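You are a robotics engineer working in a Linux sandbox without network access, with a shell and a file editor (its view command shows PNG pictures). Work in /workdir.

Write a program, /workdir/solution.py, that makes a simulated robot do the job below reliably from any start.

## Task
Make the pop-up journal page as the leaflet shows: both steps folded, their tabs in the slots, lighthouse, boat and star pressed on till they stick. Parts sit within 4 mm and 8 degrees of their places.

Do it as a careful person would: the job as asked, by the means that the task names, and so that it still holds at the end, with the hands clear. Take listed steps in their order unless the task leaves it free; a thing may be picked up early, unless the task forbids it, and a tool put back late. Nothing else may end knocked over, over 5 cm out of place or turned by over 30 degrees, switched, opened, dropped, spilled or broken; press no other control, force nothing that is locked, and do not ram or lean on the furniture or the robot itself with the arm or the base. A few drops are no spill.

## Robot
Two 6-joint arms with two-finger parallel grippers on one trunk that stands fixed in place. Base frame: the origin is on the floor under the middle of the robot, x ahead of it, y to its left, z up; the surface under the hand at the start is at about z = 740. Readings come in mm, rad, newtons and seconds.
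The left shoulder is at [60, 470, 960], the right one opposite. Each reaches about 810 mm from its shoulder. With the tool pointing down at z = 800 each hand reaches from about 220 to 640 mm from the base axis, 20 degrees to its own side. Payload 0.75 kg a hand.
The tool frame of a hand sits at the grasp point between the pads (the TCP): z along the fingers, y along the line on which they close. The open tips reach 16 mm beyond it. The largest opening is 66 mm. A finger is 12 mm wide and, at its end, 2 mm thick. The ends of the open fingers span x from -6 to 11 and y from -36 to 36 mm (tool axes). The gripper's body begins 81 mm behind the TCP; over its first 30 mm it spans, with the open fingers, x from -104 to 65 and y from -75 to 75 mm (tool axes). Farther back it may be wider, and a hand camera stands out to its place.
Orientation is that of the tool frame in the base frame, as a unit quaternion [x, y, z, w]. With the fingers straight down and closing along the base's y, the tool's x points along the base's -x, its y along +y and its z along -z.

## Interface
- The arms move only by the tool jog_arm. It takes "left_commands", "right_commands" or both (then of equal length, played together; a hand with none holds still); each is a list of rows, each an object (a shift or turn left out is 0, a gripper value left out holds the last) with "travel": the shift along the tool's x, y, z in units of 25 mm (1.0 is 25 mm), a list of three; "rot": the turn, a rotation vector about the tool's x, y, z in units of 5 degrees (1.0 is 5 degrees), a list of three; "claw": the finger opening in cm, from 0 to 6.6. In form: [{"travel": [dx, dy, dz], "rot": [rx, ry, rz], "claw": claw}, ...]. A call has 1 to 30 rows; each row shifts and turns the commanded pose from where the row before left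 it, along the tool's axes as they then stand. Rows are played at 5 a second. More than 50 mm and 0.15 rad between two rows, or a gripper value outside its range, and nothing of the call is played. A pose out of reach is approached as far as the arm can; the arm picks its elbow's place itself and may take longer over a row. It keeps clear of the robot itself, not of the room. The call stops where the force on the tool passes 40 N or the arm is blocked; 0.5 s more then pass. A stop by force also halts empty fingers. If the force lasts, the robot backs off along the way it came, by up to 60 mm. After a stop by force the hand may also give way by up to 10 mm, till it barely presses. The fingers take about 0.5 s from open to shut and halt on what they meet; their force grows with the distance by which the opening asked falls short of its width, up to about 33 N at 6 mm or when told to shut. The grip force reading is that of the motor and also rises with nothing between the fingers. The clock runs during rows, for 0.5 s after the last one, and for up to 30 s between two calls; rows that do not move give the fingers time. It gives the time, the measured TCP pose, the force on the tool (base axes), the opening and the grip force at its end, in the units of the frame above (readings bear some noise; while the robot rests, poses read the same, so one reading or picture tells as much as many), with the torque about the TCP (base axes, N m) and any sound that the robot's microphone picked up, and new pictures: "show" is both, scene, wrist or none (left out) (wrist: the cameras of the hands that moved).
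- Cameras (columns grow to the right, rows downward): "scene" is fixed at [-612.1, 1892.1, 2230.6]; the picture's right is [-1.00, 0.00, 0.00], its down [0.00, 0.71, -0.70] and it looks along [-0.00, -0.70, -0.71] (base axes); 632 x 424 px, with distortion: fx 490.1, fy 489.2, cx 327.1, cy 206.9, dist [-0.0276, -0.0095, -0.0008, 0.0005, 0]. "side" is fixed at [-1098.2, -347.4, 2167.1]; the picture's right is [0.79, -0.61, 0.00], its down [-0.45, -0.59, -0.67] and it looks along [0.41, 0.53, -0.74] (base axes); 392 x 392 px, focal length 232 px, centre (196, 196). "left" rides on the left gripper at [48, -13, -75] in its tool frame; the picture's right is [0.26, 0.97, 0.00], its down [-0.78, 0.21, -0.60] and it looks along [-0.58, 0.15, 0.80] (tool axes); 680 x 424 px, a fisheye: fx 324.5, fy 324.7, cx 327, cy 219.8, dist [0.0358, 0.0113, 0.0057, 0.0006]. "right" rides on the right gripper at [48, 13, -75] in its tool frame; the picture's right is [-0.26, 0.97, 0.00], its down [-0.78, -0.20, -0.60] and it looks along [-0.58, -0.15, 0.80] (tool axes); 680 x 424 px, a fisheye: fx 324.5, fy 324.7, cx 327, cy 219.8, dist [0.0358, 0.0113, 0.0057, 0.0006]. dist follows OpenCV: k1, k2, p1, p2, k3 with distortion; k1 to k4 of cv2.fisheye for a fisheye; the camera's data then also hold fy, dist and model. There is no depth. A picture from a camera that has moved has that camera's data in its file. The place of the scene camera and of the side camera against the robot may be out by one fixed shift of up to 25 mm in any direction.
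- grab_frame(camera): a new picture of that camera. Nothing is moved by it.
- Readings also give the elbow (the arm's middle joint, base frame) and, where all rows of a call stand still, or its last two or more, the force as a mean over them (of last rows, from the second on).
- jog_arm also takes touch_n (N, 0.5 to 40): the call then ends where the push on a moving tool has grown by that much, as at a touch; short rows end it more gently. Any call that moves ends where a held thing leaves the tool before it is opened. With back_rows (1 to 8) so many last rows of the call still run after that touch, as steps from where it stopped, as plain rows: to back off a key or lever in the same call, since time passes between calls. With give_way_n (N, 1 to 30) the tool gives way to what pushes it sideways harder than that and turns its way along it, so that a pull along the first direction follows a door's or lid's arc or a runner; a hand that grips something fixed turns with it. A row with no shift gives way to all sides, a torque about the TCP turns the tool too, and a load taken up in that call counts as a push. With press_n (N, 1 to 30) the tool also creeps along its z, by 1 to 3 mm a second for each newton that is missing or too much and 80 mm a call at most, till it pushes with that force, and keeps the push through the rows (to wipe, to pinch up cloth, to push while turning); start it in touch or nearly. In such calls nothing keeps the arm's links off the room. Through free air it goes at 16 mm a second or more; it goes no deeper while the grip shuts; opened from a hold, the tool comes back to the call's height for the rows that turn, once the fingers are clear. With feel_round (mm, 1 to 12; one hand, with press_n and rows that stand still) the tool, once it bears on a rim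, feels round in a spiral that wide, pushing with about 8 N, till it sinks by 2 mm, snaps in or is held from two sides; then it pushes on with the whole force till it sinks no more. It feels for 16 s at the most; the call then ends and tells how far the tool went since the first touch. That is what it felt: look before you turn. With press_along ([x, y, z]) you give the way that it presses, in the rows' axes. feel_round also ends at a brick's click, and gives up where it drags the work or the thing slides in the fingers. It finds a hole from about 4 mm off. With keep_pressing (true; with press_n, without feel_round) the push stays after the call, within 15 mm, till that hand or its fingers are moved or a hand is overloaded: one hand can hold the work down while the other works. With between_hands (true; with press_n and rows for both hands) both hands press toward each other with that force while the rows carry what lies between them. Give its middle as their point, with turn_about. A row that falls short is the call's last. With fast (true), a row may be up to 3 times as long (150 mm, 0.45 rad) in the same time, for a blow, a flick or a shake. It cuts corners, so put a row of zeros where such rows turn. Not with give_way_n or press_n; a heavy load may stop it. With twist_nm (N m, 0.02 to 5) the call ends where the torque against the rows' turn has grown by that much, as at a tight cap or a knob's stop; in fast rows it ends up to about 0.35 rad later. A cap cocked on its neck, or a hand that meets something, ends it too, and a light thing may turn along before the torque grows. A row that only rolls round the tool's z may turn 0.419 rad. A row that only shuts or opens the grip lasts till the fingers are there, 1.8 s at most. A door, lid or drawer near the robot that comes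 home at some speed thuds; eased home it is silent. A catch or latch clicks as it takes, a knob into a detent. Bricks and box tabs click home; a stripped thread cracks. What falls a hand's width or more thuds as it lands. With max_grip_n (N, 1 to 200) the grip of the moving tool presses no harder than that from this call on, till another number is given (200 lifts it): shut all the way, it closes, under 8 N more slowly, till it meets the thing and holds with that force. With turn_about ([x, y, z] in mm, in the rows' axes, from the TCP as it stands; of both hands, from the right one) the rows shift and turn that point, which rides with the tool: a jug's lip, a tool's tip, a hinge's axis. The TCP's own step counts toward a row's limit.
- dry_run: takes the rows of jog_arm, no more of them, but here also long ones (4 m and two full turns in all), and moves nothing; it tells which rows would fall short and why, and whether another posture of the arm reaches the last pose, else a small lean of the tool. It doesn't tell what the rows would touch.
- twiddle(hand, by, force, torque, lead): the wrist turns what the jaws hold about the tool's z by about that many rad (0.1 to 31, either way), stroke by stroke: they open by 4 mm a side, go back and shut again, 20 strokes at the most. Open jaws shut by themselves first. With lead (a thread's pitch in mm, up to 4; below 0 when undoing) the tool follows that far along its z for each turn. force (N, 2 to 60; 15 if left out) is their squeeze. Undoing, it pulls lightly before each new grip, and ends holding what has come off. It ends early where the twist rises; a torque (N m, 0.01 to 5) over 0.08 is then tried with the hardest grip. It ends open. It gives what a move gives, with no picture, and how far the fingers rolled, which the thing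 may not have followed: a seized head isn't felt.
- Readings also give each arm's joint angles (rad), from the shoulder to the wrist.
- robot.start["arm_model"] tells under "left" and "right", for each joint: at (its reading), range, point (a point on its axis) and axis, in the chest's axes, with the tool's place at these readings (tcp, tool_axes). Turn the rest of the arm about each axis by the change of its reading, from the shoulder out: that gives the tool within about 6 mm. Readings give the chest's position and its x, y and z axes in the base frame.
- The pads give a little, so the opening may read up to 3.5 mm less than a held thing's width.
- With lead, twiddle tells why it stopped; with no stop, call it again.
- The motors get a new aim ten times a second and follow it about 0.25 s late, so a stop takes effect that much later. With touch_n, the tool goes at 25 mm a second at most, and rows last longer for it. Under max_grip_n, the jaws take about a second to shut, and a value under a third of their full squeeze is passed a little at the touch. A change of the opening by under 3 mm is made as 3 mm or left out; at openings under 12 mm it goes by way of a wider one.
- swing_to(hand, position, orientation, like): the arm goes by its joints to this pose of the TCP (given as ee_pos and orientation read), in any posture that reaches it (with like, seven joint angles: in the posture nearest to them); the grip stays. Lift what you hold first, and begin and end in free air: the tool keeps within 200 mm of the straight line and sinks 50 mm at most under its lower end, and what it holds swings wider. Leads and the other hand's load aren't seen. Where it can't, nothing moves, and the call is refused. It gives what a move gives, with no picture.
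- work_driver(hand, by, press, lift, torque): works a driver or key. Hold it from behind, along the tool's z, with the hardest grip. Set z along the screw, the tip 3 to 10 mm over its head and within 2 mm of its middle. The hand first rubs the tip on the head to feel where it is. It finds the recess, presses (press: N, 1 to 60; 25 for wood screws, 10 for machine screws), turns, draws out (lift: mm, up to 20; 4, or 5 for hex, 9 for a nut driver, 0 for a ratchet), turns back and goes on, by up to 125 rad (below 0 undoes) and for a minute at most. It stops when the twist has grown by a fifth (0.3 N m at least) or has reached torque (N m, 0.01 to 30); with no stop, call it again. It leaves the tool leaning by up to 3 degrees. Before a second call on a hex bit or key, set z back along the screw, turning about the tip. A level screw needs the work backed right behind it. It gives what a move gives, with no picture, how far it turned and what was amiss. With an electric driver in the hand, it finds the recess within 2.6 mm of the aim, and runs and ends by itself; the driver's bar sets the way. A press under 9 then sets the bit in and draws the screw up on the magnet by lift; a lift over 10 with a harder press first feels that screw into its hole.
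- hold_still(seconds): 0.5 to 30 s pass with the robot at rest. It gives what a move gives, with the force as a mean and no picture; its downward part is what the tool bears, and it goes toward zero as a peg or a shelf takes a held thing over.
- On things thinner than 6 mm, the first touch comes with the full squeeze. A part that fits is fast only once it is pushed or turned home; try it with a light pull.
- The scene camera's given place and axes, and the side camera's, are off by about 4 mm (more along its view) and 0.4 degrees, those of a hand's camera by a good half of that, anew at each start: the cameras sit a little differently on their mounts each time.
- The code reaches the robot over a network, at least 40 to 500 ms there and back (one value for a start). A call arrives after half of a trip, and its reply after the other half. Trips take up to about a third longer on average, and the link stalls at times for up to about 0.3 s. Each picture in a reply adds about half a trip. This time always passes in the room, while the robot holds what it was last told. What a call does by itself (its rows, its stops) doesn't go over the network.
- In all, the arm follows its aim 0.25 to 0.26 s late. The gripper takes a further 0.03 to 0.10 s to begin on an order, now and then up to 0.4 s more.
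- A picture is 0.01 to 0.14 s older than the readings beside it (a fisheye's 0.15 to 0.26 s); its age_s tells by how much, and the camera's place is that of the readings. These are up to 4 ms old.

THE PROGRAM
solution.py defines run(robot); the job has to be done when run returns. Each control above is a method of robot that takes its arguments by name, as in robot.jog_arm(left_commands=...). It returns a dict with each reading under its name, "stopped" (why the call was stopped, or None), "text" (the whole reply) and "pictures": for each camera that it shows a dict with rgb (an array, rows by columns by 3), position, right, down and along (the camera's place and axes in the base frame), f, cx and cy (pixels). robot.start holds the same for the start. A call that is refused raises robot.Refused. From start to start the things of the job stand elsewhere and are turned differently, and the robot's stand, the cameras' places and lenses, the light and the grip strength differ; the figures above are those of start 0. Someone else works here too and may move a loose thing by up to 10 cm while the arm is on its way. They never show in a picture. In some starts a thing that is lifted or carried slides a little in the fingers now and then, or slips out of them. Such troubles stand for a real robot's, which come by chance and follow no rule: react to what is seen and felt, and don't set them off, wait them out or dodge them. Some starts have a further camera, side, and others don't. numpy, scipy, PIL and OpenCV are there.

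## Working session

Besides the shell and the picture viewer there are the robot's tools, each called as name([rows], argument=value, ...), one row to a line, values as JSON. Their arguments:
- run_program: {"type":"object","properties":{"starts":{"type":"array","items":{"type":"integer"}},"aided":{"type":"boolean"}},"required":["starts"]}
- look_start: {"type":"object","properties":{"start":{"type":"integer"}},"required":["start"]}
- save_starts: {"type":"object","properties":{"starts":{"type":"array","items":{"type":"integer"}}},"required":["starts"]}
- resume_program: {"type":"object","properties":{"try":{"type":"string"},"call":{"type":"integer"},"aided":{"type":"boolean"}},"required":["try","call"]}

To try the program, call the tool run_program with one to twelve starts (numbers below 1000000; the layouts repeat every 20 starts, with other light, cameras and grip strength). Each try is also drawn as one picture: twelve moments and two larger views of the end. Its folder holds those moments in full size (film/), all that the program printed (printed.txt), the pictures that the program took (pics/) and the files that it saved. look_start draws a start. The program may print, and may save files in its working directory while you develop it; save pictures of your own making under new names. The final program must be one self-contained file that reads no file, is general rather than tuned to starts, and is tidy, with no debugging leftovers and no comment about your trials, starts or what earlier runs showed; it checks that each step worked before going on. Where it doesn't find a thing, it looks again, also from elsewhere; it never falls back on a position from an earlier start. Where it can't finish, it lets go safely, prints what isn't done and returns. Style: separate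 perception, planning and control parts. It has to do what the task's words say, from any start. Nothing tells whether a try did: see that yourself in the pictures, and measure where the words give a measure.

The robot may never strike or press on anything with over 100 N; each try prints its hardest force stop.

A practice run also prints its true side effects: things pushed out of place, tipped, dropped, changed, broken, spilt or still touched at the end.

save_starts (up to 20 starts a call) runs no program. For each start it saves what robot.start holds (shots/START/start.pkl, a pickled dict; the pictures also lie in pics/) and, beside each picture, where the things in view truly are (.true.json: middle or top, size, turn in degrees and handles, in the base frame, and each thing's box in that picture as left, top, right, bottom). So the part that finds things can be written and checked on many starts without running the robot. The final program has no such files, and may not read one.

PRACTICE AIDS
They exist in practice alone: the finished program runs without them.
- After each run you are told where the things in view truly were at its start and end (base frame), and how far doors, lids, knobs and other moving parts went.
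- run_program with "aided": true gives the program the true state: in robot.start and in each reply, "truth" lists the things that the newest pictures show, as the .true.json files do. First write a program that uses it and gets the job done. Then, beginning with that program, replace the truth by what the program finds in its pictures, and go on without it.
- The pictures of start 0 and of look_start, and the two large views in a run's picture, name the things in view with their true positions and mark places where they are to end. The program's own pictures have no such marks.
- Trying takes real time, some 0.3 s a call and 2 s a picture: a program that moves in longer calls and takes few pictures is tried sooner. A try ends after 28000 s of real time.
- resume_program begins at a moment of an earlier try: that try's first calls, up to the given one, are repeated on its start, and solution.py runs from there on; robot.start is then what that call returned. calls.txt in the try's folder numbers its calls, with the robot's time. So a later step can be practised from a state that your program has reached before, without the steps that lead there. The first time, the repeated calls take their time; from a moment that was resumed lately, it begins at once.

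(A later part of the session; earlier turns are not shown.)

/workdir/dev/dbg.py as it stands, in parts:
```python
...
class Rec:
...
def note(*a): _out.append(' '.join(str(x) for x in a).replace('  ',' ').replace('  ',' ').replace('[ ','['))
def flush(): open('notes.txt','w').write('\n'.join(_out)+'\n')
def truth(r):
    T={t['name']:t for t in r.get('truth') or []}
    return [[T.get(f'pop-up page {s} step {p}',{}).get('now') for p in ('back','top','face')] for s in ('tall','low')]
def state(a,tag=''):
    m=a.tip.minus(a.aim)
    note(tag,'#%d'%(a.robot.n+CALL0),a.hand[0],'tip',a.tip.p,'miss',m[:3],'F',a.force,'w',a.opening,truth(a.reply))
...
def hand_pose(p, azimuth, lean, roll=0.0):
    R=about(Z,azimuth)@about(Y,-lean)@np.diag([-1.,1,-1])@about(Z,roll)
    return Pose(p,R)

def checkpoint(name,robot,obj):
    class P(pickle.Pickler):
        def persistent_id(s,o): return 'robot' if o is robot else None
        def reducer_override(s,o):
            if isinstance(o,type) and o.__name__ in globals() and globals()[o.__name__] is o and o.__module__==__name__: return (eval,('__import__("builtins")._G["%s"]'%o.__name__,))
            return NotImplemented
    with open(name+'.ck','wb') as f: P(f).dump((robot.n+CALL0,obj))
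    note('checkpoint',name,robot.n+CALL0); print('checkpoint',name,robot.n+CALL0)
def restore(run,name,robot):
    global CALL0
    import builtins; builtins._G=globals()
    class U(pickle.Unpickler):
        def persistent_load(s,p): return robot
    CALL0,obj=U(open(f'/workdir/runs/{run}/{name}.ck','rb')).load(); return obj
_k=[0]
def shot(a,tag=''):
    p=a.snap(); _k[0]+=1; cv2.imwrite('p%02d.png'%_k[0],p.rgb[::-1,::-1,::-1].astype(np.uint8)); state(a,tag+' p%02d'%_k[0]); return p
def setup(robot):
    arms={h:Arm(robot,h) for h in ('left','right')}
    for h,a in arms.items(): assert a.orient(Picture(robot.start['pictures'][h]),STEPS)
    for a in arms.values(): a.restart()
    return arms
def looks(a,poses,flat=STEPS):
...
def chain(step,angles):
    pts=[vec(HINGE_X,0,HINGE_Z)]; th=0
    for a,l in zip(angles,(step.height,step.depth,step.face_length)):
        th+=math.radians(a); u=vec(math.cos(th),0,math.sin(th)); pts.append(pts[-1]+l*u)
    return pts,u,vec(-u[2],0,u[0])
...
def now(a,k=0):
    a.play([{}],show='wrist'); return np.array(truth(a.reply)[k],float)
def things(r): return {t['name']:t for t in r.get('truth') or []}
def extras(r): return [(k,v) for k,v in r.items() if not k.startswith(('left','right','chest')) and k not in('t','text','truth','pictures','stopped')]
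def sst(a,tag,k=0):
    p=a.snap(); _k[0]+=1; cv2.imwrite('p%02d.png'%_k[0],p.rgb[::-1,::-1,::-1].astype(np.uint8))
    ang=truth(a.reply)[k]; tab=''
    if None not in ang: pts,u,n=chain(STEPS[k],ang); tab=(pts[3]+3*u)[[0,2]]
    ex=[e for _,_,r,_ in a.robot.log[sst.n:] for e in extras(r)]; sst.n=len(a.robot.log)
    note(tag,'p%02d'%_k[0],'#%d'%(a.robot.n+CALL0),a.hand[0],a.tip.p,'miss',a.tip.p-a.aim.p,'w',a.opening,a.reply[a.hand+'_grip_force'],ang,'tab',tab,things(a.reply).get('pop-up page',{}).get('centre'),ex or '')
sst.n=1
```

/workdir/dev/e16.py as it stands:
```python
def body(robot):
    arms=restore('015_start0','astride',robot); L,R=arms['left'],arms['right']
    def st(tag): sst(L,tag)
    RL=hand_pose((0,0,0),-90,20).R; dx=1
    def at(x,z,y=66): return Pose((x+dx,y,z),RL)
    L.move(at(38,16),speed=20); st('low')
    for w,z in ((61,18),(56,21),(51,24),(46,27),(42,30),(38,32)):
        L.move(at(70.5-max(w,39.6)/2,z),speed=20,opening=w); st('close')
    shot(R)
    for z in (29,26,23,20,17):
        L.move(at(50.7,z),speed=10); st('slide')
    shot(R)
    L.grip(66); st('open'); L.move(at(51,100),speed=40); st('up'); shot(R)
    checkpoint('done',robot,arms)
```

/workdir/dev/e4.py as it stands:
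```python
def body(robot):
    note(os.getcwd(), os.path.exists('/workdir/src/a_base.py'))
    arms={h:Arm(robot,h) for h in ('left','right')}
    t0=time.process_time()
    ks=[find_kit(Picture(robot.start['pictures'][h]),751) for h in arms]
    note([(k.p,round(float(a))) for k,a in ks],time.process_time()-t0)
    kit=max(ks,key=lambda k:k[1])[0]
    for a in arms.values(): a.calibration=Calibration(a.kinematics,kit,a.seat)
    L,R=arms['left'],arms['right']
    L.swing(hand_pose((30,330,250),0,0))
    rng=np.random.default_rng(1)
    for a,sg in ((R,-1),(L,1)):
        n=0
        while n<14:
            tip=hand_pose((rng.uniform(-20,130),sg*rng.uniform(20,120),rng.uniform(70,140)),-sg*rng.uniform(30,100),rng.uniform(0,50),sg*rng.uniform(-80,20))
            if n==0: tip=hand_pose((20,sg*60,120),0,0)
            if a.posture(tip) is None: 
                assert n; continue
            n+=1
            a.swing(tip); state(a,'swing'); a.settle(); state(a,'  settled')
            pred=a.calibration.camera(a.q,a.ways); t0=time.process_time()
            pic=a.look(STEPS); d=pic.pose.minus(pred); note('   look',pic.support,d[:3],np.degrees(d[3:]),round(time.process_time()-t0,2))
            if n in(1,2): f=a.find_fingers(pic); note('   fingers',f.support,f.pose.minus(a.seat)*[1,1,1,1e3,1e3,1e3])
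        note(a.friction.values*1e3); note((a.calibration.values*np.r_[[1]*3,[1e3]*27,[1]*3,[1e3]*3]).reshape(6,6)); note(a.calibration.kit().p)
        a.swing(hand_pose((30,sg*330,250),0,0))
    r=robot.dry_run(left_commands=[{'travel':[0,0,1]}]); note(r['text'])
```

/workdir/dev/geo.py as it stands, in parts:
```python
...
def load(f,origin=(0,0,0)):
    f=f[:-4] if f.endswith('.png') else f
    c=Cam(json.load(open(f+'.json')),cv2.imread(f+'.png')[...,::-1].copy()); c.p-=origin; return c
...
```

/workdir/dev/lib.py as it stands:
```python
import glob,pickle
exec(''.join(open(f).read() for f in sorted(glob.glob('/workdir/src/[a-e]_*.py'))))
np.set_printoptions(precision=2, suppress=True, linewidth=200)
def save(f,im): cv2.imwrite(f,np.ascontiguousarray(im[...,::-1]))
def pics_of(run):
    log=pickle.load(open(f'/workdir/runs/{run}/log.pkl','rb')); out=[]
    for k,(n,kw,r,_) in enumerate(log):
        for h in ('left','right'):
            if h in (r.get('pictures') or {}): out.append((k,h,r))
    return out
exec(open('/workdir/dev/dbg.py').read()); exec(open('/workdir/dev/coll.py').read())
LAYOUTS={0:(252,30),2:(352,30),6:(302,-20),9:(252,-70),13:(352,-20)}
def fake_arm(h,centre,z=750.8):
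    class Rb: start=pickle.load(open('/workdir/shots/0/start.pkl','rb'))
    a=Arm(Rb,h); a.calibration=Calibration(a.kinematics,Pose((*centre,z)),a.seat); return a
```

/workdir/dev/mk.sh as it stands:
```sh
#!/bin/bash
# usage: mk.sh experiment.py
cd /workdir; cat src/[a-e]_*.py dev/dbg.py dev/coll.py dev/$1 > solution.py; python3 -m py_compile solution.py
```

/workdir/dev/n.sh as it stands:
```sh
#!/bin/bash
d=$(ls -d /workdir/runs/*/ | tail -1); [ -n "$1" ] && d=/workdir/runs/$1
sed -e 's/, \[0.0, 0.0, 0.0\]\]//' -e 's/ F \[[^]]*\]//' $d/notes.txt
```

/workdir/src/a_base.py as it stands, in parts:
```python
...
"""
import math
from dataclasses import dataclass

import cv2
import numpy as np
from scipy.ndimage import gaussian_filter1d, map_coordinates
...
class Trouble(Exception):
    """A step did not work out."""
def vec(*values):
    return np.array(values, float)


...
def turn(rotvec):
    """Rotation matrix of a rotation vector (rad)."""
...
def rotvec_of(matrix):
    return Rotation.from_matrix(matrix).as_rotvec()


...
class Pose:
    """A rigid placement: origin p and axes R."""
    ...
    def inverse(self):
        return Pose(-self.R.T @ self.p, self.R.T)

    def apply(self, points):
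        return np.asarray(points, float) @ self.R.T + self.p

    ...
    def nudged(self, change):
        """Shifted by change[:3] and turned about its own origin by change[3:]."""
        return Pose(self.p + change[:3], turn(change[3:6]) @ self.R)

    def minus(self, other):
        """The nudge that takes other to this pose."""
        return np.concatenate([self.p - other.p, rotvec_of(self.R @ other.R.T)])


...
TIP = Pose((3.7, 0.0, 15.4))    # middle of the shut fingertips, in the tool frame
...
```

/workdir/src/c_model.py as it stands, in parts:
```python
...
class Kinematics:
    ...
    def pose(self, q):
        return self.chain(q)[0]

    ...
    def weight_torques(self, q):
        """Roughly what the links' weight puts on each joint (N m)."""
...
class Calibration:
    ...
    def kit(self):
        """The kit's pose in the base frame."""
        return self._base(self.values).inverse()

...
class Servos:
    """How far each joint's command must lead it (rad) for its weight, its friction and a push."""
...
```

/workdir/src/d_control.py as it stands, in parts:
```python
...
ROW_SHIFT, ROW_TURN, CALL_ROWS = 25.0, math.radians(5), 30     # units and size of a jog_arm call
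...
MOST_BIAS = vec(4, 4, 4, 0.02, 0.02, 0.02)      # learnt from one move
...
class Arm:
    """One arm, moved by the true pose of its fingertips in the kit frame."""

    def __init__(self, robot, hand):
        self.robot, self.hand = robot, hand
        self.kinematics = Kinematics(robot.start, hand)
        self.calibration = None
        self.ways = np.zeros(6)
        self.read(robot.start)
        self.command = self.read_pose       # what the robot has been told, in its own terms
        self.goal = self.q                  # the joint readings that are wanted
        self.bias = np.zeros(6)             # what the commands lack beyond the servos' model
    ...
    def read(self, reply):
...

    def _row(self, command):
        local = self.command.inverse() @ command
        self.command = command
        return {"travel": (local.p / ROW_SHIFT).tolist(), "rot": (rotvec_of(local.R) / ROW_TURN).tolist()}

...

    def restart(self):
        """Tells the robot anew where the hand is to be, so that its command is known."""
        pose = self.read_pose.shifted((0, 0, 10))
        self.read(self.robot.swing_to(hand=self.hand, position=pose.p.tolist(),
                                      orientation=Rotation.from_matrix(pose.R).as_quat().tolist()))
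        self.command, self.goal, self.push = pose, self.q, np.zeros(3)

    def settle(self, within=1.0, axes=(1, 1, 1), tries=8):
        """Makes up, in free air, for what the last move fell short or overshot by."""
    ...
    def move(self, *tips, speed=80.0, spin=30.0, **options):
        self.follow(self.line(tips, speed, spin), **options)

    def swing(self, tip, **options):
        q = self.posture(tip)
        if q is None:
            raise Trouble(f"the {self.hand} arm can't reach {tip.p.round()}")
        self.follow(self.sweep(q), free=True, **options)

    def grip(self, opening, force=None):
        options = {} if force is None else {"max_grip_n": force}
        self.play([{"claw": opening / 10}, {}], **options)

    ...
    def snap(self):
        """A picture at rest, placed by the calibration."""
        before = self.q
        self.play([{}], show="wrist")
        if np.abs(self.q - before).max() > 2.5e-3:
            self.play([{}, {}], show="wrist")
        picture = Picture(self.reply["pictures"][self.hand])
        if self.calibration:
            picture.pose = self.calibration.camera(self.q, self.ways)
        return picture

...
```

resume_program(try="015_start0", call=241, aided=true)

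```text
start 0: the program ran to its end; ended at 381 s after 9 calls; force stops 0; side effects: popup page is still touched; popup page tall back is still touched; popup page tall face is still touched; picture: runs/017_start0/film.png
truly, at the start (base frame, mm): gummed lighthouse cutout middle [302.0, 250.0, 796.0], turned -90.0 degrees; gummed boat cutout middle [300.0, -190.0, 783.0], turned -90.0 degrees; gummed paper star middle [400.0, 250.0, 779.0], turned -90.0 degrees; pop-up page low step back middle [341.0, -22.0, 750.0], turned to 0.1 degrees (shut 90.0, open 0.0); pop-up page middle [252.0, 30.0, 750.0], turned -90.0 degrees; pop-up page low step top middle [386.0, -22.0, 750.0], turned to 0.0 degrees (shut 90.0, open 0.0); pop-up project board middle [330.0, 30.0, 759.0], turned -90.0 degrees; pop-up page tall step back middle [348.0, 88.0, 750.0], turned to 0.1 degrees (shut 90.0, open 0.0); pop-up page low step face middle [431.0, -22.0, 750.0], turned to 0.0 degrees (shut 90.0, open 0.0); pop-up page tall step top middle [393.0, 88.0, 750.0], turned to 0.0 degrees (shut 90.0, open 0.0); pop-up page tall step face middle [438.0, 88.0, 750.0], turned to 0.0 degrees (shut 90.0, open 0.0); cotton cloth middle [498.0, 569.0, 759.0], its own corners [[570.0, 681.0, 755.0], [473.0, 645.0, 741.0], [364.0, 637.0, 741.0], [544.0, 463.0, 741.0]], 31% lying open; pop-up leaflet middle [613.0, 28.0, 873.0], turned -90.0 degrees
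truly, at the end (base frame, mm): gummed lighthouse cutout middle [304.0, 252.0, 796.0], turned -90.0 degrees; gummed boat cutout middle [301.0, -188.0, 783.0], turned -90.0 degrees; gummed paper star middle [401.0, 252.0, 779.0], turned -90.0 degrees; pop-up page tall step top middle [304.0, 91.0, 802.0], turned to 88.8 degrees (shut 90.0, open 0.0); pop-up page tall step face middle [279.0, 91.0, 778.0], turned to 78.7 degrees (shut 90.0, open 0.0); pop-up page tall step back middle [323.0, 91.0, 776.0], turned to 90.1 degrees (shut 90.0, open 0.0); pop-up page middle [253.0, 33.0, 750.0], turned -90.0 degrees; pop-up project board middle [331.0, 32.0, 759.0], turned -90.0 degrees; pop-up page low step back middle [342.0, -19.0, 750.0], turned to 0.0 degrees (shut 90.0, open 0.0); pop-up page low step top middle [387.0, -19.0, 750.0], turned to 0.0 degrees (shut 90.0, open 0.0); pop-up page low step face middle [432.0, -18.0, 750.0], turned to 0.0 degrees (shut 90.0, open 0.0); pop-up leaflet middle [613.0, 28.0, 873.0], turned -90.0 degrees
truly, parts that move: pop-up page low step back turns from 90 (shut) to 0 (open) degrees: 0.1 at the start, 0 to 0.1 on the way, 0 at the end; pop-up page low step top turns from 90 (shut) to 0 (open) degrees: 0 at the start, 0 to 0 on the way, 0 at the end; pop-up page tall step back turns from 90 (shut) to 0 (open) degrees: 0.1 at the start, 0.1 to 95.8 on the way, 90.1 at the end; pop-up page low step face turns from 90 (shut) to 0 (open) degrees: 0 at the start, 0 to 0 on the way, 0 at the end; pop-up page tall step top turns from 90 (shut) to 0 (open) degrees: 0 at the start, 0 to 93.8 on the way, 88.8 at the end; pop-up page tall step face turns from 90 (shut) to 0 (open) degrees: 0 at the start, 0 to 78.8 on the way, 78.7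 at the end
speed=20,opening=w); st('close')
    ~~~~~~^^^^^^^^^^^^^^^^^^^^^^^^^^^^^^^^^^^^^^^^^^^^^
  File "solution.py", line 687, in move
    self.follow(self.line(tips, speed, spin), **options)
    ~~~~~~~~~~~^^^^^^^^^^^^^^^^^^^^^^^^^^^^^^^^^^^^^^^^^
  File "solution.py", line 666, in follow
    self.play(rows, **options)
    ~~~~~~~~~^^^^^^^^^^^^^^^^^
  File "solution.py", line 659, in play
    raise Trouble(f"the {self.hand} arm was stopped: {reason}")
<run_path>.Trouble: the left arm was stopped: stopped in row 2 (left hand): the held thing left the tool; the commanded pose is now the measured one
```

```bash
cd /workdir; dev/n.sh
```

```text
low p01 #243 l [37.7 66.5 15.5] miss [-1.3 0.5 -0.5] w 66.0 0.1 [95.8, 88.8, 52.2] tab [-2.2 3.4] [253.0, 33.0, 750.0] 
close p02 #245 l [41. 66.6 18.8] miss [-0. 0.6 0.8] w 60.8 0.3 [92.7, 91.8, 53.6] tab [1.7 3.1] [253.0, 33.0, 750.0] 
close p03 #247 l [43.7 66.7 21.7] miss [0.2 0.7 0.7] w 55.2 1.2 [91.7, 93.8, 56.7] tab [5.9 0.6] [253.0, 33.0, 750.0] 
close p04 #249 l [47.1 66.9 24.3] miss [1.1 0.9 0.3] w 50.4 1.1 [89.7, 92.9, 65.4] tab [12.5 0.2] [253.0, 33.0, 750.0] 
Traceback (most recent call last):
 File "solution.py", line 768, in run
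 try: body(robot)
   ~~~~^^^^^^^
 File "solution.py", line 871, in body
 L.move(at(70.5-max(w,39.6)/2,z),speed=20,opening=w); st('close')
 ~~~~~~^^^^^^^^^^^^^^^^^^^^^^^^^^^^^^^^^^^^^^^^^^^^^
 File "solution.py", line 687, in move
 self.follow(self.line(tips, speed, spin), **options)
 ~~~~~~~~~~~^^^^^^^^^^^^^^^^^^^^^^^^^^^^^^^^^^^^^^^^^
 File "solution.py", line 666, in follow
 self.play(rows, **options)
 ~~~~~~~~~^^^^^^^^^^^^^^^^^
 File "solution.py", line 659, in play
 raise Trouble(f"the {self.hand} arm was stopped: {reason}")
<run_path>.Trouble: the left arm was stopped: stopped in row 2 (left hand): the held thing left the tool; the commanded pose is now the measured one
```

```bash
cd /workdir; python3 - <<'E'
s=open('src/d_control.py').read()
a=s.index('    def _row(self, command):'); b=s.index('    def restart(self):')
s=s[:a]+'''    def commands(self, path, push):
        """What to tell the robot for a path, over which the fingertips' push changes evenly to the one given."""
        commands, reached = [], self.goal.copy()
        for k, q in enumerate(path, 1):
            moving = np.abs(q - reached) > 5e-4
            self.ways[moving], reached[moving] = np.sign(q - reached)[moving], q[moving]
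            tool, points, axes = self.kinematics.chain(q)
            force = self.calibration.kit().R @ (self.push + (push - self.push) * k / len(path))
            torques = 1e-3 * np.cross(axes, tool.apply(TIP.p) - points) @ force
            lead = Servos.lead(self.kinematics.weight_torques(q), self.ways, torques)
            commands.append(self.kinematics.pose(q + lead).nudged(self.bias))
        self.goal, self.push = path[-1], push
        return commands

    def _row(self, command, opening):
        local = self.command.inverse() @ command
        self.command = command
        row = {"travel": (local.p / ROW_SHIFT).tolist(), "rot": (rotvec_of(local.R) / ROW_TURN).tolist()}
        return row if opening is None else {**row, "claw": opening / 10}

    def play(self, commands, openings=(), **options):
        """Plays commanded poses, with the openings that go with the first of them."""
        waiting = list(zip_longest(commands, openings))
        while waiting:
            rows = [self._row(*entry) for entry in waiting[:CALL_ROWS]]
            reply = self.robot.jog_arm(**{f"{self.hand}_commands": rows}, **options)
            self.read(reply)
            reason = reply["stopped"] or next((reply[key] for key in reply if "out of reach" in key), None)
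            played = len(rows)
            if reason:
                self.command = self.read_pose
                if "left the tool" not in reason:
                    raise Trouble(f"the {self.hand} arm was stopped: {reason}")
                played = int(re.search(r"row (\\d+)", reason).group(1)) - 1
                self.losses += 1
            waiting = waiting[played:]

    def wait(self, rows=1, **options):
        self.play([self.command] * rows, **options)

    def follow(self, path, push=(0, 0, 0), opening=(), free=False, **options):
        """Plays a path.  In free air the arm learns its bias from where it comes to rest."""
        commands = self.commands(path, vec(*push))
        self.play(commands + commands[-1:], np.atleast_1d(opening).tolist(), **options)
        if free:
            self.bias += 0.5 * np.clip(self.kinematics.pose(self.goal).minus(self.read_pose), -MOST_BIAS, MOST_BIAS)

'''+s[b:]
s=s.replace('''self.play([{"claw": opening / 10}, {}], **options)''','''self.play([self.command] * 2, [opening], **options)''')
s=s.replace('''self.play([{}], show="wrist")''','''self.wait(show="wrist")''').replace('''self.play([{}, {}], show="wrist")''','''self.wait(2, show="wrist")''')
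s=s.replace('''    """One arm, moved by the true pose of its fingertips in the kit frame."""
''','''    """One arm, moved by the true pose of its fingertips in the kit frame."""
    losses = 0
''')
open('src/d_control.py','w').write(s)
s=open('src/a_base.py').read()
s=s.replace("import math\nfrom dataclasses import dataclass\n","import math\nimport re\nfrom dataclasses import dataclass\nfrom itertools import zip_longest\n")
open('src/a_base.py','w').write(s)
s=open('dev/dbg.py').read()
s=s.replace("a.play([{}],show='wrist')","a.wait(show='wrist')").replace("if not k.startswith(('left','right','chest')) and k not in('t','text','truth','pictures','stopped')]\ndef sst","if not k.startswith(('left','right','chest')) and k not in('t','text','truth','pictures') and v]\ndef sst")
open('dev/dbg.py','w').write(s)
E
dev/mk.sh e16.py
```

```text
(no output)
```

resume_program(try="015_start0", call=241, aided=true)

```text
start 0: the program ran to its end; ended at 412 s after 36 calls; force stops 0; side effects: popup page is still touched; picture: runs/018_start0/film.png
truly, at the start (base frame, mm): gummed lighthouse cutout middle [302.0, 250.0, 796.0], turned -90.0 degrees; gummed boat cutout middle [300.0, -190.0, 783.0], turned -90.0 degrees; gummed paper star middle [400.0, 250.0, 779.0], turned -90.0 degrees; pop-up page low step back middle [341.0, -22.0, 750.0], turned to 0.1 degrees (shut 90.0, open 0.0); pop-up page middle [252.0, 30.0, 750.0], turned -90.0 degrees; pop-up page low step top middle [386.0, -22.0, 750.0], turned to 0.0 degrees (shut 90.0, open 0.0); pop-up project board middle [330.0, 30.0, 759.0], turned -90.0 degrees; pop-up page tall step back middle [348.0, 88.0, 750.0], turned to 0.1 degrees (shut 90.0, open 0.0); pop-up page low step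 face middle [431.0, -22.0, 750.0], turned to 0.0 degrees (shut 90.0, open 0.0); pop-up page tall step top middle [393.0, 88.0, 750.0], turned to 0.0 degrees (shut 90.0, open 0.0); pop-up page tall step face middle [438.0, 88.0, 750.0], turned to 0.0 degrees (shut 90.0, open 0.0); cotton cloth middle [498.0, 569.0, 759.0], its own corners [[570.0, 681.0, 755.0], [473.0, 645.0, 741.0], [364.0, 637.0, 741.0], [544.0, 463.0, 741.0]], 31% lying open; pop-up leaflet middle [613.0, 28.0, 873.0], turned -90.0 degrees
truly, at the end (base frame, mm): gummed lighthouse cutout middle [304.0, 252.0, 796.0], turned -90.0 degrees; gummed boat cutout middle [301.0, -188.0, 783.0], turned -90.0 degrees; gummed paper star middle [401.0, 252.0, 779.0], turned -90.0 degrees; pop-up page middle [255.0, 32.0, 750.0], turned -91.0 degrees; pop-up page tall step face middle [287.0, 89.0, 817.0], turned to 58.0 degrees (shut 90.0, open 0.0); pop-up project board middle [331.0, 32.0, 759.0], turned -90.0 degrees; pop-up page tall step top middle [325.0, 89.0, 813.0], turned to 64.7 degrees (shut 90.0, open 0.0); pop-up page low step back middle [344.0, -22.0, 750.0], turned to -0.0 degrees (shut 90.0, open 0.0); pop-up page tall step back middle [333.0, 88.0, 775.0], turned to 74.7 degrees (shut 90.0, open 0.0); pop-up page low step top middle [389.0, -22.0, 750.0], turned to 0.0 degrees (shut 90.0, open 0.0); pop-up page low step face middle [433.0, -23.0, 750.0], turned to 0.0 degrees (shut 90.0, open 0.0); pop-up leaflet middle [613.0, 28.0, 873.0], turned -90.0 degrees
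truly, parts that move: pop-up page low step back turns from 90 (shut) to 0 (open) degrees: 0.1 at the start, 0 to 0.1 on the way, -0 at the end; pop-up page low step top turns from 90 (shut) to 0 (open) degrees: 0 at the start, 0 to 0 on the way, 0 at the end; pop-up page tall step back turns from 90 (shut) to 0 (open) degrees: 0.1 at the start, 0.1 to 95.8 on the way, 74.7 at the end; pop-up page low step face turns from 90 (shut) to 0 (open) degrees: 0 at the start, 0 to 0 on the way, 0 at the end; pop-up page tall step top turns from 90 (shut) to 0 (open) degrees: 0 at the start, 0 to 93.8 on the way, 64.7 at the end; pop-up page tall step face turns from 90 (shut) to 0 (open) degrees: 0 at the start, 0 to 104.7 on the way, 58 at the end
checkpoint done 277
```

```bash
cd /workdir; dev/n.sh
```

```text
low p01 #243 l [37.7 66.5 15.5] miss [-1.3 0.5 -0.5] w 66.0 0.1 [95.8, 88.8, 52.2] tab [-2.2 3.4] [253.0, 33.0, 750.0] 
close p02 #245 l [41. 66.6 18.8] miss [-0. 0.6 0.8] w 60.8 0.3 [92.7, 91.8, 53.6] tab [1.7 3.1] [253.0, 33.0, 750.0] 
close p03 #247 l [43.7 66.7 21.7] miss [0.2 0.7 0.7] w 55.2 1.2 [91.7, 93.8, 56.7] tab [5.9 0.6] [253.0, 33.0, 750.0] 
close p04 #249 l [47.1 66.9 24.3] miss [1.1 0.9 0.3] w 50.4 1.1 [89.7, 92.9, 65.4] tab [12.5 0.2] [253.0, 33.0, 750.0] 
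close p05 #253 l [51.3 65.1 38.1] miss [2.8 -0.9 11.1] w 45.6 1.4 [88.7, 82.7, 82.2] tab [18.6 5.9] [254.0, 33.0, 750.0] [('stopped', 'stopped in row 1 (left hand): the held thing left the tool; the commanded pose is now the measured one'), ('stopped in row 1 (left hand)', 'the held thing left the tool; the commanded pose is now the measured one')]
close p06 #255 l [52.4 64.9 40.2] miss [1.9 -1.1 10.2] w 40.4 1.4 [90.3, 78.9, 97.2] tab [29.1 5.3] [254.0, 33.0, 750.0] 
close p07 #257 l [54.5 64.7 41.5] miss [2.8 -1.3 9.5] w 38.4 3.2 [89.2, 78.7, 104.3] tab [35.6 6.1] [254.0, 33.0, 751.0] 
 p08 #259 r tip [29.5 -18.1 5.2] miss [4.4 3.3 1.9] w 66.0 [[89.1, 78.6, 104.3], [-0.0, 0.0, 0.0]]
slide p09 #261 l [55.2 64.6 40.5] miss [3.5 -1.4 11.5] w 38.4 3.0 [88.8, 78.9, 104.7] tab [36.2 6.2] [254.0, 32.0, 750.0] 
slide p10 #263 l [55.4 64.4 38. ] miss [3.7 -1.6 12. ] w 38.4 2.9 [88.7, 82.5, 103.6] tab [38.1 4.1] [254.0, 32.0, 750.0] 
slide p11 #265 l [55.1 64.5 33.7] miss [3.4 -1.5 10.7] w 38.4 2.3 [89.0, 87.8, 100.7] tab [39.9 0.7] [254.0, 32.0, 750.0] 
slide p12 #268 l [56.1 64.1 30.8] miss [4.4 -1.9 10.8] w 38.0 2.0 [87.5, 90.0, 98.5] tab [39.8 -0. ] [254.0, 32.0, 750.0] [('stopped', 'stopped in row 3 (left hand): the held thing left the tool; the commanded pose is now the measured one'), ('stopped in row 3 (left hand)', 'the held thing left the tool; the commanded pose is now the measured one')]
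slide p13 #270 l [56.1 64.3 26.5] miss [4.4 -1.7 9.5] w 38.0 1.6 [86.6, 90.7, 96.6] tab [38.7 -0.1] [253.0, 32.0, 750.0] 
 p14 #272 r tip [29.6 -18.5 4.8] miss [4.6 2.8 1.5] w 66.0 [[86.7, 90.5, 96.4]
open p15 #274 l [54.4 65. 25.4] miss [2.7 -1. 8.4] w 66.0 0.7 [84.2, 84.8, 74.5] tab [14.3 10.7] [254.0, 32.0, 750.0] 
up p16 #276 l [55.5 65.1 111.3] miss [3.5 -0.9 11.3] w 66.0 0.0 [74.7, 64.7, 58.0] tab [4.3 58.1] [255.0, 32.0, 750.0] 
 p17 #277 r tip [29.7 -18.5 4.9] miss [4.7 2.8 1.6] w 66.0 [[74.7, 64.7, 58.0], [-0.0, 0.0, 0.0]]
checkpoint done 277
```

```bash
cd /workdir; cat > dev/t9.py <<'E'
exec(open('/workdir/dev/lib.py').read())
log=pickle.load(open('/workdir/runs/018_start0/log.pkl','rb'))
def P(r): return Pose(r['left_ee_pos'],Rotation.from_quat(r['left_orientation']).as_matrix())
C=P(log[0][2])
for k,(n,kw,r,_) in enumerate(log):
    rows=kw.get('left_commands',[])
    for row in rows: C=C@Pose(np.array(row['travel'])*25,turn(np.array(row['rot'])*ROW_TURN))
    d=C.minus(P(r))
    print(k,r['t'],len(rows),C.p,P(r).p,d[:3],np.degrees(d[3:]),(r.get('stopped') or '')[:18])
E
python3 dev/t9.py | sed -n '6,32p'
```

```text
5 376.4 2 [303.6  93.4 802.4] [295.4  98.8 789. ] [ 8.2 -5.4 13.4] [-2.  -0.8  0.6] 
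6 377.3 1 [303.6  93.4 802.4] [295.5  98.8 789.2] [ 8.1 -5.4 13.2] [-2.  -0.9  0.7] 
7 378.5 2 [306.1  93.5 805.5] [298.8  99.1 791.6] [ 7.3 -5.6 13.9] [-1.8 -1.2  0.2] 
8 379.3 1 [306.1  93.5 805.5] [299.   99.  791.8] [ 7.1 -5.5 13.7] [-1.8 -1.2  0.2] 
9 380.5 2 [308.6  93.6 808.7] [300.8  99.  794.2] [ 7.8 -5.4 14.5] [-1.7 -1.3  0.2] 
10 381.7 1 [308.6  93.6 808.7] [301.3  98.9 794.5] [ 7.3 -5.3 14.2] [-1.7 -1.2  0.2] stopped in row 1 (
11 382.6 1 [314.8  86.7 828.4] [303.   97.8 804.4] [ 11.8 -11.1  24. ] [-2.9 -2.3  0.1] 
12 383.8 2 [314.8  86.7 828.4] [303.1  97.5 805.5] [ 11.7 -10.8  22.9] [-2.7 -2.3  0.1] 
13 385.0 2 [316.8  86.9 831.5] [304.2  97.2 807.4] [ 12.6 -10.3  24.1] [-3.  -2.5  0.5] 
14 385.8 1 [316.8  86.9 831.5] [304.3  97.2 807.6] [ 12.5 -10.3  23.9] [-3.  -2.4  0.6] 
15 387.0 2 [317.9  87.  833.6] [306.   97.3 808.6] [ 11.9 -10.3  25. ] [-2.7 -2.1  0.4] 
16 387.9 1 [317.9  87.  833.6] [306.2  97.2 808.9] [ 11.7 -10.2  24.7] [-2.7 -2.1  0.4] 
17 388.9 0 [317.9  87.  833.6] [306.3  97.1 809.1] [ 11.6 -10.1  24.5] [-2.7 -2.1  0.4] 
18 390.0 0 [317.9  87.  833.6] [306.5  96.8 809.4] [11.4 -9.8 24.2] [-2.7 -2.   0.4] 
19 391.4 3 [312.4  93.4 816.1] [307.1  96.8 808.1] [ 5.3 -3.4  8. ] [-1.2 -0.7  0. ] 
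20 392.3 1 [312.4  93.4 816.1] [307.   97.  807.7] [ 5.4 -3.6  8.4] [-1.2 -0.7  0. ] 
21 393.6 3 [312.4  93.3 813. ] [307.2  96.9 805.4] [ 5.2 -3.6  7.6] [-1.1 -0.6  0.1] 
22 394.5 1 [312.4  93.3 813. ] [307.2  96.9 805.2] [ 5.2 -3.6  7.8] [-1.1 -0.6  0.1] 
23 395.9 3 [312.5  93.3 810. ] [306.8  97.  801.2] [ 5.7 -3.7  8.8] [-1.1 -0.7 -0. ] 
24 396.8 1 [312.5  93.3 810. ] [306.8  97.  801. ] [ 5.7 -3.7  9. ] [-1.1 -0.7 -0. ] 
25 398.5 3 [312.5  93.2 807. ] [307.   97.  798.3] [ 5.5 -3.8  8.7] [-1.2 -0.8 -0.2] stopped in row 3 (
26 399.3 1 [310.8  94.6 801.4] [307.7  96.7 798.2] [ 3.1 -2.1  3.2] [-0.5 -0.3 -0.4] 
27 400.2 1 [310.8  94.6 801.4] [307.8  96.7 798.1] [ 3.  -2.1  3.3] [-0.5 -0.2 -0.5] 
28 401.6 3 [310.8  94.6 798.3] [307.9  96.8 794.1] [ 2.9 -2.2  4.2] [-0.6 -0.1 -0.4] 
29 402.6 1 [310.8  94.6 798.3] [307.8  96.8 793.8] [ 3.  -2.2  4.5] [-0.6 -0.2 -0.4] 
30 403.6 0 [310.8  94.6 798.3] [307.7  96.8 793.7] [ 3.1 -2.2  4.6] [-0.6 -0.2 -0.4] 
31 404.7 0 [310.8  94.6 798.3] [307.7  96.8 793.6] [ 3.1 -2.2  4.7] [-0.6 -0.2 -0.4] 
```

```bash
cd /workdir; cat >> dev/t9.py <<'E'
a=fake_arm('left',(252,30)); a.read(log[10][2]); w=a.kinematics.weight_torques(a.q)
print(w, a.kinematics.pose(a.q+Servos.SAG*w).minus(a.kinematics.pose(a.q))*[1,1,1,57,57,57], a.kinematics.pose(a.q-w/Servos.STIFFNESS).minus(a.kinematics.pose(a.q))*[1,1,1,57,57,57])
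for k in (11,26):
    row=log[k][1]['left_commands'][0]; R=P(log[k][2]).R; print(R@row['travel']*25,R@row['rot']*5)
E
python3 dev/t9.py | tail -3
```

```text
[ 0.   6.4  2.7 -0.1  0.1 -0. ] [ 4.9 -6.2 10.6 -1.3 -1.  -0. ] [ 6.  -7.2 14.  -1.7 -1.4  0.1]
[ 6.5 -7.2 19.5] [-2.  -1.4 -0.1]
[-1.8  1.5 -5.6] [ 0.5  0.4 -0.4]
```

```bash
cd /workdir; python3 - <<'E'
s=open('src/d_control.py').read()
s=s.replace('''                self.command = self.read_pose
                if "left''','''                self.command = self._command(self.q, 0, 0)
                if "left''')
s=s.replace('''            lead = Servos.lead(self.kinematics.weight_torques(q), self.ways, torques)
            commands.append(self.kinematics.pose(q + lead).nudged(self.bias))
''','''            commands.append(self._command(q, self.ways, torques))
''')
s=s.replace('''    def commands(self, path, push):''','''    def _command(self, q, ways, torques):
        return self.kinematics.pose(q + Servos.lead(self.kinematics.weight_torques(q), ways, torques)).nudged(self.bias)

    def commands(self, path, push):''')
open('src/d_control.py','w').write(s)
E
cat > dev/e16.py <<'E'
def body(robot):
    arms=restore('015_start0','astride',robot); L,R=arms['left'],arms['right']
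    def st(tag): sst(L,tag)
    RL=hand_pose((0,0,0),-90,20).R; dx=1
    def at(x,z,y=66): return Pose((x+dx,y,z),RL)
    L.move(at(38,16),speed=20); st('low')
    path=[]; ws=(62,58,54,50,46,42)
    L.move(*[at(70.5-w/2,16+(66-w)*0.5) for w in ws],speed=30,opening=ws); st('close')
    for z in (25,22,19):
        L.move(at(49.5,z),speed=10); st('slide')
    L.move(at(50.7,19),speed=20,opening=38); st('close'); st('')
    checkpoint('closed',robot,arms)
    for z in (16,13,10):
        L.move(at(50.7,z),speed=10); st('slide')
    shot(R)
    L.grip(66); st('open'); L.move(at(51,100),speed=40); st('up'); shot(R)
    checkpoint('done',robot,arms)
E
dev/mk.sh e16.py
```

```text
(no output)
```

resume_program(try="015_start0", call=241, aided=true)

```text
start 0: the program ran to its end; ended at 404 s after 27 calls; force stops 0; side effects: popup page is still touched; picture: runs/019_start0/film.png
truly, at the start (base frame, mm): gummed lighthouse cutout middle [302.0, 250.0, 796.0], turned -90.0 degrees; gummed boat cutout middle [300.0, -190.0, 783.0], turned -90.0 degrees; gummed paper star middle [400.0, 250.0, 779.0], turned -90.0 degrees; pop-up page low step back middle [341.0, -22.0, 750.0], turned to 0.1 degrees (shut 90.0, open 0.0); pop-up page middle [252.0, 30.0, 750.0], turned -90.0 degrees; pop-up page low step top middle [386.0, -22.0, 750.0], turned to 0.0 degrees (shut 90.0, open 0.0); pop-up project board middle [330.0, 30.0, 759.0], turned -90.0 degrees; pop-up page tall step back middle [348.0, 88.0, 750.0], turned to 0.1 degrees (shut 90.0, open 0.0); pop-up page low step face middle [431.0, -22.0, 750.0], turned to 0.0 degrees (shut 90.0, open 0.0); pop-up page tall step top middle [393.0, 88.0, 750.0], turned to 0.0 degrees (shut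 90.0, open 0.0); pop-up page tall step face middle [438.0, 88.0, 750.0], turned to 0.0 degrees (shut 90.0, open 0.0); cotton cloth middle [498.0, 569.0, 759.0], its own corners [[570.0, 681.0, 755.0], [473.0, 645.0, 741.0], [364.0, 637.0, 741.0], [544.0, 463.0, 741.0]], 31% lying open; pop-up leaflet middle [613.0, 28.0, 873.0], turned -90.0 degrees
truly, at the end (base frame, mm): gummed lighthouse cutout middle [304.0, 252.0, 796.0], turned -90.0 degrees; gummed boat cutout middle [301.0, -188.0, 783.0], turned -90.0 degrees; gummed paper star middle [401.0, 252.0, 779.0], turned -90.0 degrees; pop-up page middle [256.0, 33.0, 750.0], turned -92.0 degrees; pop-up page tall step face middle [286.0, 90.0, 820.0], turned to 49.6 degrees (shut 90.0, open 0.0); pop-up page tall step top middle [326.0, 89.0, 813.0], turned to 64.7 degrees (shut 90.0, open 0.0); pop-up project board middle [331.0, 32.0, 759.0], turned -90.0 degrees; pop-up page low step back middle [342.0, -22.0, 750.0], turned to -0.0 degrees (shut 90.0, open 0.0); pop-up page tall step back middle [334.0, 88.0, 775.0], turned to 76.1 degrees (shut 90.0, open 0.0); pop-up page low step top middle [387.0, -24.0, 750.0], turned to 0.0 degrees (shut 90.0, open 0.0); pop-up page low step face middle [432.0, -26.0, 750.0], turned to 0.0 degrees (shut 90.0, open 0.0); pop-up leaflet middle [613.0, 28.0, 873.0], turned -90.0 degrees
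truly, parts that move: pop-up page low step back turns from 90 (shut) to 0 (open) degrees: 0.1 at the start, 0 to 0.1 on the way, -0 at the end; pop-up page low step top turns from 90 (shut) to 0 (open) degrees: 0 at the start, 0 to 0 on the way, 0 at the end; pop-up page tall step back turns from 90 (shut) to 0 (open) degrees: 0.1 at the start, 0.1 to 95.7 on the way, 76.1 at the end; pop-up page low step face turns from 90 (shut) to 0 (open) degrees: 0 at the start, 0 to 0 on the way, 0 at the end; pop-up page tall step top turns from 90 (shut) to 0 (open) degrees: 0 at the start, 0 to 94.1 on the way, 64.7 at the end; pop-up page tall step face turns from 90 (shut) to 0 (open) degrees: 0 at the start, 0 to 97.9 on the way, 49.6 at the end
checkpoint closed 255
checkpoint done 268
```

```bash
cd /workdir; dev/n.sh
```

```text
low p01 #243 l [37.7 66.6 15.9] miss [-1.3 0.6 -0.1] w 66.0 0.1 [95.7, 88.8, 51.9] tab [-2.4 3.7] [253.0, 33.0, 750.0] 
close p02 #245 l [50. 66.2 28.3] miss [-0.5 0.2 0.3] w 44.0 8.1 [90.0, 88.6, 79.9] tab [21.4 0.1] [253.0, 33.0, 750.0] 
slide p03 #248 l [51.5 67. 25.6] miss [1. 1. 0.6] w 41.2 0.6 [90.1, 87.3, 89.8] tab [29.4 -0.1] [253.0, 33.0, 750.0] [('stopped', 'stopped in row 3 (left hand): the held thing left the tool; the commanded pose is now the measured one'), ('stopped in row 3 (left hand)', 'the held thing left the tool; the commanded pose is now the measured one')]
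slide p04 #250 l [51.2 67.1 22.9] miss [0.7 1.1 0.9] w 41.6 0.9 [90.1, 87.3, 89.7] tab [29.3 -0.1] [253.0, 33.0, 750.0] 
slide p05 #252 l [51.2 67.4 20.3] miss [0.7 1.4 1.3] w 41.2 1.2 [90.1, 87.3, 90.0] tab [29.5 -0.1] [253.0, 33.0, 750.0] 
close p06 #254 l [51.9 67.4 18.7] miss [0.2 1.4 -0.3] w 36.8 1.0 [86.9, 90.5, 97.7] tab [39.6 -0. ] [250.0, 33.0, 750.0] 
 p07 #255 l [52. 67.5 18.7] miss [0.3 1.4 -0.3] w 36.8 0.9 [86.9, 90.5, 97.7] tab [39.6 -0. ] [250.0, 33.0, 750.0] 
checkpoint closed 255
slide p08 #257 l [53. 67.2 15.9] miss [1.3 1.2 -0.1] w 36.4 1.0 [83.0, 93.7, 94.3] tab [39.3 -0.1] [249.0, 32.0, 750.0] 
slide p09 #259 l [53.1 66.9 12.9] miss [1.4 0.9 -0.1] w 36.4 0.6 [82.5, 94.1, 93.4] tab [38.9 -0.1] [249.0, 32.0, 750.0] 
slide p10 #261 l [53.5 66.3 9.9] miss [1.8 0.3 -0.1] w 36.4 1.1 [82.8, 93.9, 92.9] tab [38.2 -0.1] [250.0, 32.0, 750.0] 
 p11 #263 r tip [29.5 -18.2 4.5] miss [4.5 3.2 1.2] w 66.0 [[82.8, 93.9, 93.0]
open p12 #265 l [54.5 65.4 9.9] miss [2.8 -0.6 -0.1] w 66.0 0.1 [82.4, 93.5, 74.5] tab [21.2 3.4] [251.0, 32.0, 750.0] 
up p13 #267 l [52.1 67.4 98.7] miss [0.1 1.4 -1.3] w 66.0 0.0 [76.1, 64.7, 49.6] tab [0.9 64. ] [256.0, 33.0, 750.0] 
 p14 #268 r tip [29.5 -18.3 4.5] miss [4.5 3.1 1.2] w 66.0 [[76.1, 64.7, 49.6], [-0.0, 0.0, 0.0]]
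checkpoint done 268
```

```bash
cd /workdir; python3 - <<'E'
s=open('src/d_control.py').read()
s=s.replace('''                self.command = self._command(self.q, 0, 0)
                if "left''','''                self.command = self._command(self.q, 0, 0)
                self.partner.take_up(reply)
                if "left''')
s=s.replace('''    def wait(self, rows=1''','''    def take_up(self, reply):
        """A stop of the other arm also halts this one where it is: it takes up its push again."""
        self.read(reply)
        self.command = self._command(self.q, 0, 0)
        if self.push.any():
            self.follow([self.goal], self.push)

    def wait(self, rows=1''')
open('src/d_control.py','w').write(s)
s=open('dev/dbg.py').read()
s=s.replace("CALL0,obj=U(open(f'/workdir/runs/{run}/{name}.ck','rb')).load(); return obj","CALL0,obj=U(open(f'/workdir/runs/{run}/{name}.ck','rb')).load()\n    if isinstance(obj,dict) and 'left' in obj: obj['left'].partner,obj['right'].partner=obj['right'],obj['left']\n    return obj")
s=s.replace("    for a in arms.values(): a.restart()\n","    arms['left'].partner,arms['right'].partner=arms['right'],arms['left']\n    for a in arms.values(): a.restart()\n")
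s=s.replace("ex or '')","[str(e[1] if e[0]=='stopped' else e)[:60] for e in ex if not e[0].startswith('stopped in')] or '')")
open('dev/dbg.py','w').write(s)
E
cat > dev/e16.py <<'E'
def body(robot):
    arms=restore('015_start0','astride',robot); L,R=arms['left'],arms['right']
    def st(tag): sst(L,tag)
    RL=hand_pose((0,0,0),-90,20).R; dx=1
    def at(x,z,y=66): return Pose((x+dx,y,z),RL)
    L.move(at(38,16),speed=20); st('low')
    path=[]; ws=(62,58,54,50,46,42)
    L.move(*[at(70.5-w/2,16+(66-w)*0.5) for w in ws],at(49.5,31),speed=30,opening=ws); st('close')
    for z in (24,20):
        L.move(at(49.5,z),speed=10); st('slide')
    checkpoint('closed',robot,arms)
    for k in range(1,9):
        L.move(at(49.5+k*0.8,20-k*1.2),speed=10); st('scrub')
    shot(R)
    L.grip(66); st('open'); L.move(at(51,100),speed=40); st('up'); shot(R)
    checkpoint('done',robot,arms)
E
dev/mk.sh e16.py
```

```text
(no output)
```

resume_program(try="015_start0", call=241, aided=true)

```text
start 0: the program ran to its end; ended at 410 s after 33 calls; force stops 0; side effects: popup page is still touched; picture: runs/020_start0/film.png
truly, at the start (base frame, mm): gummed lighthouse cutout middle [302.0, 250.0, 796.0], turned -90.0 degrees; gummed boat cutout middle [300.0, -190.0, 783.0], turned -90.0 degrees; gummed paper star middle [400.0, 250.0, 779.0], turned -90.0 degrees; pop-up page low step back middle [341.0, -22.0, 750.0], turned to 0.1 degrees (shut 90.0, open 0.0); pop-up page middle [252.0, 30.0, 750.0], turned -90.0 degrees; pop-up page low step top middle [386.0, -22.0, 750.0], turned to 0.0 degrees (shut 90.0, open 0.0); pop-up project board middle [330.0, 30.0, 759.0], turned -90.0 degrees; pop-up page tall step back middle [348.0, 88.0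, 750.0], turned to 0.1 degrees (shut 90.0, open 0.0); pop-up page low step face middle [431.0, -22.0, 750.0], turned to 0.0 degrees (shut 90.0, open 0.0); pop-up page tall step top middle [393.0, 88.0, 750.0], turned to 0.0 degrees (shut 90.0, open 0.0); pop-up page tall step face middle [438.0, 88.0, 750.0], turned to 0.0 degrees (shut 90.0, open 0.0); cotton cloth middle [498.0, 569.0, 759.0], its own corners [[570.0, 681.0, 755.0], [473.0, 645.0, 741.0], [364.0, 637.0, 741.0], [544.0, 463.0, 741.0]], 31% lying open; pop-up leaflet middle [613.0, 28.0, 873.0], turned -90.0 degrees
truly, at the end (base frame, mm): gummed lighthouse cutout middle [304.0, 252.0, 796.0], turned -90.0 degrees; gummed boat cutout middle [301.0, -188.0, 783.0], turned -90.0 degrees; gummed paper star middle [401.0, 252.0, 779.0], turned -90.0 degrees; pop-up page middle [253.0, 33.0, 750.0], turned -90.0 degrees; pop-up page tall step top middle [307.0, 91.0, 802.0], turned to 93.0 degrees (shut 90.0, open 0.0); pop-up project board middle [331.0, 32.0, 759.0], turned -90.0 degrees; pop-up page low step back middle [342.0, -19.0, 750.0], turned to 0.0 degrees (shut 90.0, open 0.0); pop-up page tall step face middle [287.0, 91.0, 777.0], turned to 87.3 degrees (shut 90.0, open 0.0); pop-up page tall step back middle [325.0, 91.0, 776.0], turned to 86.4 degrees (shut 90.0, open 0.0); pop-up page low step top middle [387.0, -19.0, 750.0], turned to 0.0 degrees (shut 90.0, open 0.0); pop-up page low step face middle [432.0, -18.0, 750.0], turned to 0.0 degrees (shut 90.0, open 0.0); pop-up leaflet middle [613.0, 28.0, 873.0], turned -90.0 degrees
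truly, parts that move: pop-up page low step back turns from 90 (shut) to 0 (open) degrees: 0.1 at the start, 0 to 0.1 on the way, 0 at the end; pop-up page low step top turns from 90 (shut) to 0 (open) degrees: 0 at the start, 0 to 0 on the way, 0 at the end; pop-up page tall step back turns from 90 (shut) to 0 (open) degrees: 0.1 at the start, 0.1 to 95.8 on the way, 86.4 at the end; pop-up page low step face turns from 90 (shut) to 0 (open) degrees: 0 at the start, 0 to 0 on the way, 0 at the end; pop-up page tall step top turns from 90 (shut) to 0 (open) degrees: 0 at the start, 0 to 93 on the way, 93 at the end; pop-up page tall step face turns from 90 (shut) to 0 (open) degrees: 0 at the start, 0 to 89.5 on the way, 87.3 at the end
checkpoint closed 251
checkpoint done 274
```

```bash
cd /workdir; dev/n.sh
```

```text
low p01 #243 l [37.7 66.5 15.5] miss [-1.3 0.5 -0.5] w 66.0 0.1 [95.8, 88.8, 52.2] tab [-2.2 3.4] [253.0, 33.0, 750.0] 
close p02 #245 l [50.3 66.6 30.9] miss [-0.2 0.6 -0.1] w 42.4 3.5 [90.8, 86.8, 85.7] tab [25.1 0. ] [253.0, 33.0, 750.0] 
slide p03 #249 l [52. 67. 23.6] miss [1.5 0.9 -0.4] w 41.6 1.3 [88.8, 88.6, 88.3] tab [29.2 -0. ] [253.0, 33.0, 750.0] ['stopped in row 1 (left hand): the held thing left the tool; ']
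slide p04 #251 l [51.5 67.4 18.9] miss [1. 1.4 -1.1] w 41.6 0.6 [89.8, 87.6, 89.5] tab [29.4 -0.1] [253.0, 33.0, 750.0] 
checkpoint closed 251
scrub p05 #253 l [53. 67.2 17.1] miss [1.7 1.2 -1.7] w 41.6 0.5 [86.6, 91.0, 87.8] tab [30.9 -0.2] [253.0, 33.0, 750.0] 
scrub p06 #255 l [53.3 66.9 16.4] miss [1.2 0.9 -1.2] w 41.6 0.6 [86.3, 92.0, 87.2] tab [31.2 -0.7] [253.0, 33.0, 750.0] ["('heard', 'click')"]
scrub p07 #257 l [53.2 66.7 14.5] miss [0.3 0.7 -1.9] w 41.6 0.6 [86.4, 92.1, 87.2] tab [31.3 -0.9] [253.0, 33.0, 750.0] 
scrub p08 #259 l [53.3 66.6 13.5] miss [-0.4 0.6 -1.7] w 41.6 0.9 [86.4, 92.1, 87.2] tab [31.3 -0.9] [253.0, 33.0, 750.0] 
scrub p09 #261 l [53.5 66.3 12.7] miss [-1. 0.3 -1.3] w 41.6 1.3 [86.4, 92.1, 87.2] tab [31.3 -0.9] [253.0, 33.0, 750.0] 
scrub p10 #263 l [53.5 66.1 11.5] miss [-1.8 0.1 -1.3] w 41.6 0.6 [86.4, 92.4, 87.3] tab [31.7 -1.1] [253.0, 33.0, 750.0] 
scrub p11 #265 l [53.7 65.6 10.9] miss [-2.4 -0.4 -0.7] w 41.6 0.9 [86.4, 92.6, 87.3] tab [31.9 -1.2] [253.0, 33.0, 750.0] 
scrub p12 #267 l [53.8 65.5 10.1] miss [-3.1 -0.5 -0.3] w 41.6 1.3 [86.4, 92.8, 87.3] tab [32. -1.4] [253.0, 33.0, 750.0] 
 p13 #269 r tip [29.5 -18.2 4.1] miss [4.5 3.2 0.8] w 66.0 [[86.4, 93.0, 87.3]
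open p14 #271 l [52.9 65.2 9.9] miss [-4. -0.8 -0.5] w 66.0 0.0 [86.4, 93.0, 87.3] tab [32.2 -1.5] [253.0, 33.0, 750.0] 
up p15 #273 l [52. 67.1 99.6] miss [-0. 1.1 -0.4] w 66.0 0.1 [86.4, 93.0, 87.3] tab [32.2 -1.5] [253.0, 33.0, 750.0] 
 p16 #274 r tip [29.5 -18.1 4.1] miss [4.5 3.2 0.8] w 66.0 [[86.4, 93.0, 87.3]
checkpoint done 274
```

```bash
cd /workdir; cat >> dev/dbg.py <<'E'
def part(a,name):
    t=things(a.reply).get(name); return t and (t['centre'],t['yaw'],t['tilt'],t.get('foot_top_z'))
LH,BT,STAR='gummed lighthouse cutout','gummed boat cutout','gummed paper star'
E
cat > dev/e17.py <<'E'
def body(robot):
    arms=restore('020_start0','done',robot); L,R=arms['left'],arms['right']
    def st(tag): sst(L,tag); note('       ',part(L,LH))
    L.swing(hand_pose((110,200,130),-90,10)); 
    L.swing(hand_pose((100,220,110),180,25)); st('behind')
    L.swing(hand_pose((60,215,140),-90,10)); st('above')
    RL=hand_pose((0,0,0),-90,10).R
    def at(x,y,z): return Pose((x,y,z),RL)
    L.move(at(52,222,100),opening=30,free=True); L.settle(); st('over')
    L.move(at(52,222,70),speed=40,free=True); L.settle(); st('round')
    L.grip(0,15); L.wait(3); st('held')
    L.move(at(52,222,100),speed=40); st('lifted')
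    L.move(at(20,222,100),at(20,60,100),free=True); L.move(at(20,60,75),free=True); L.settle(); st('before'); shot(R)
    checkpoint('before',robot,arms)
    for x in (26,29,31,33,35,38):
        L.move(at(x,60,73),speed=10); st('in')
    shot(R)
    L.move(at(32,60,73),speed=10); L.grip(20); st('open'); L.move(at(32,60,120)); st('up'); shot(R)
    checkpoint('placed',robot,arms)
E
dev/mk.sh e17.py
```

```text
(no output)
```

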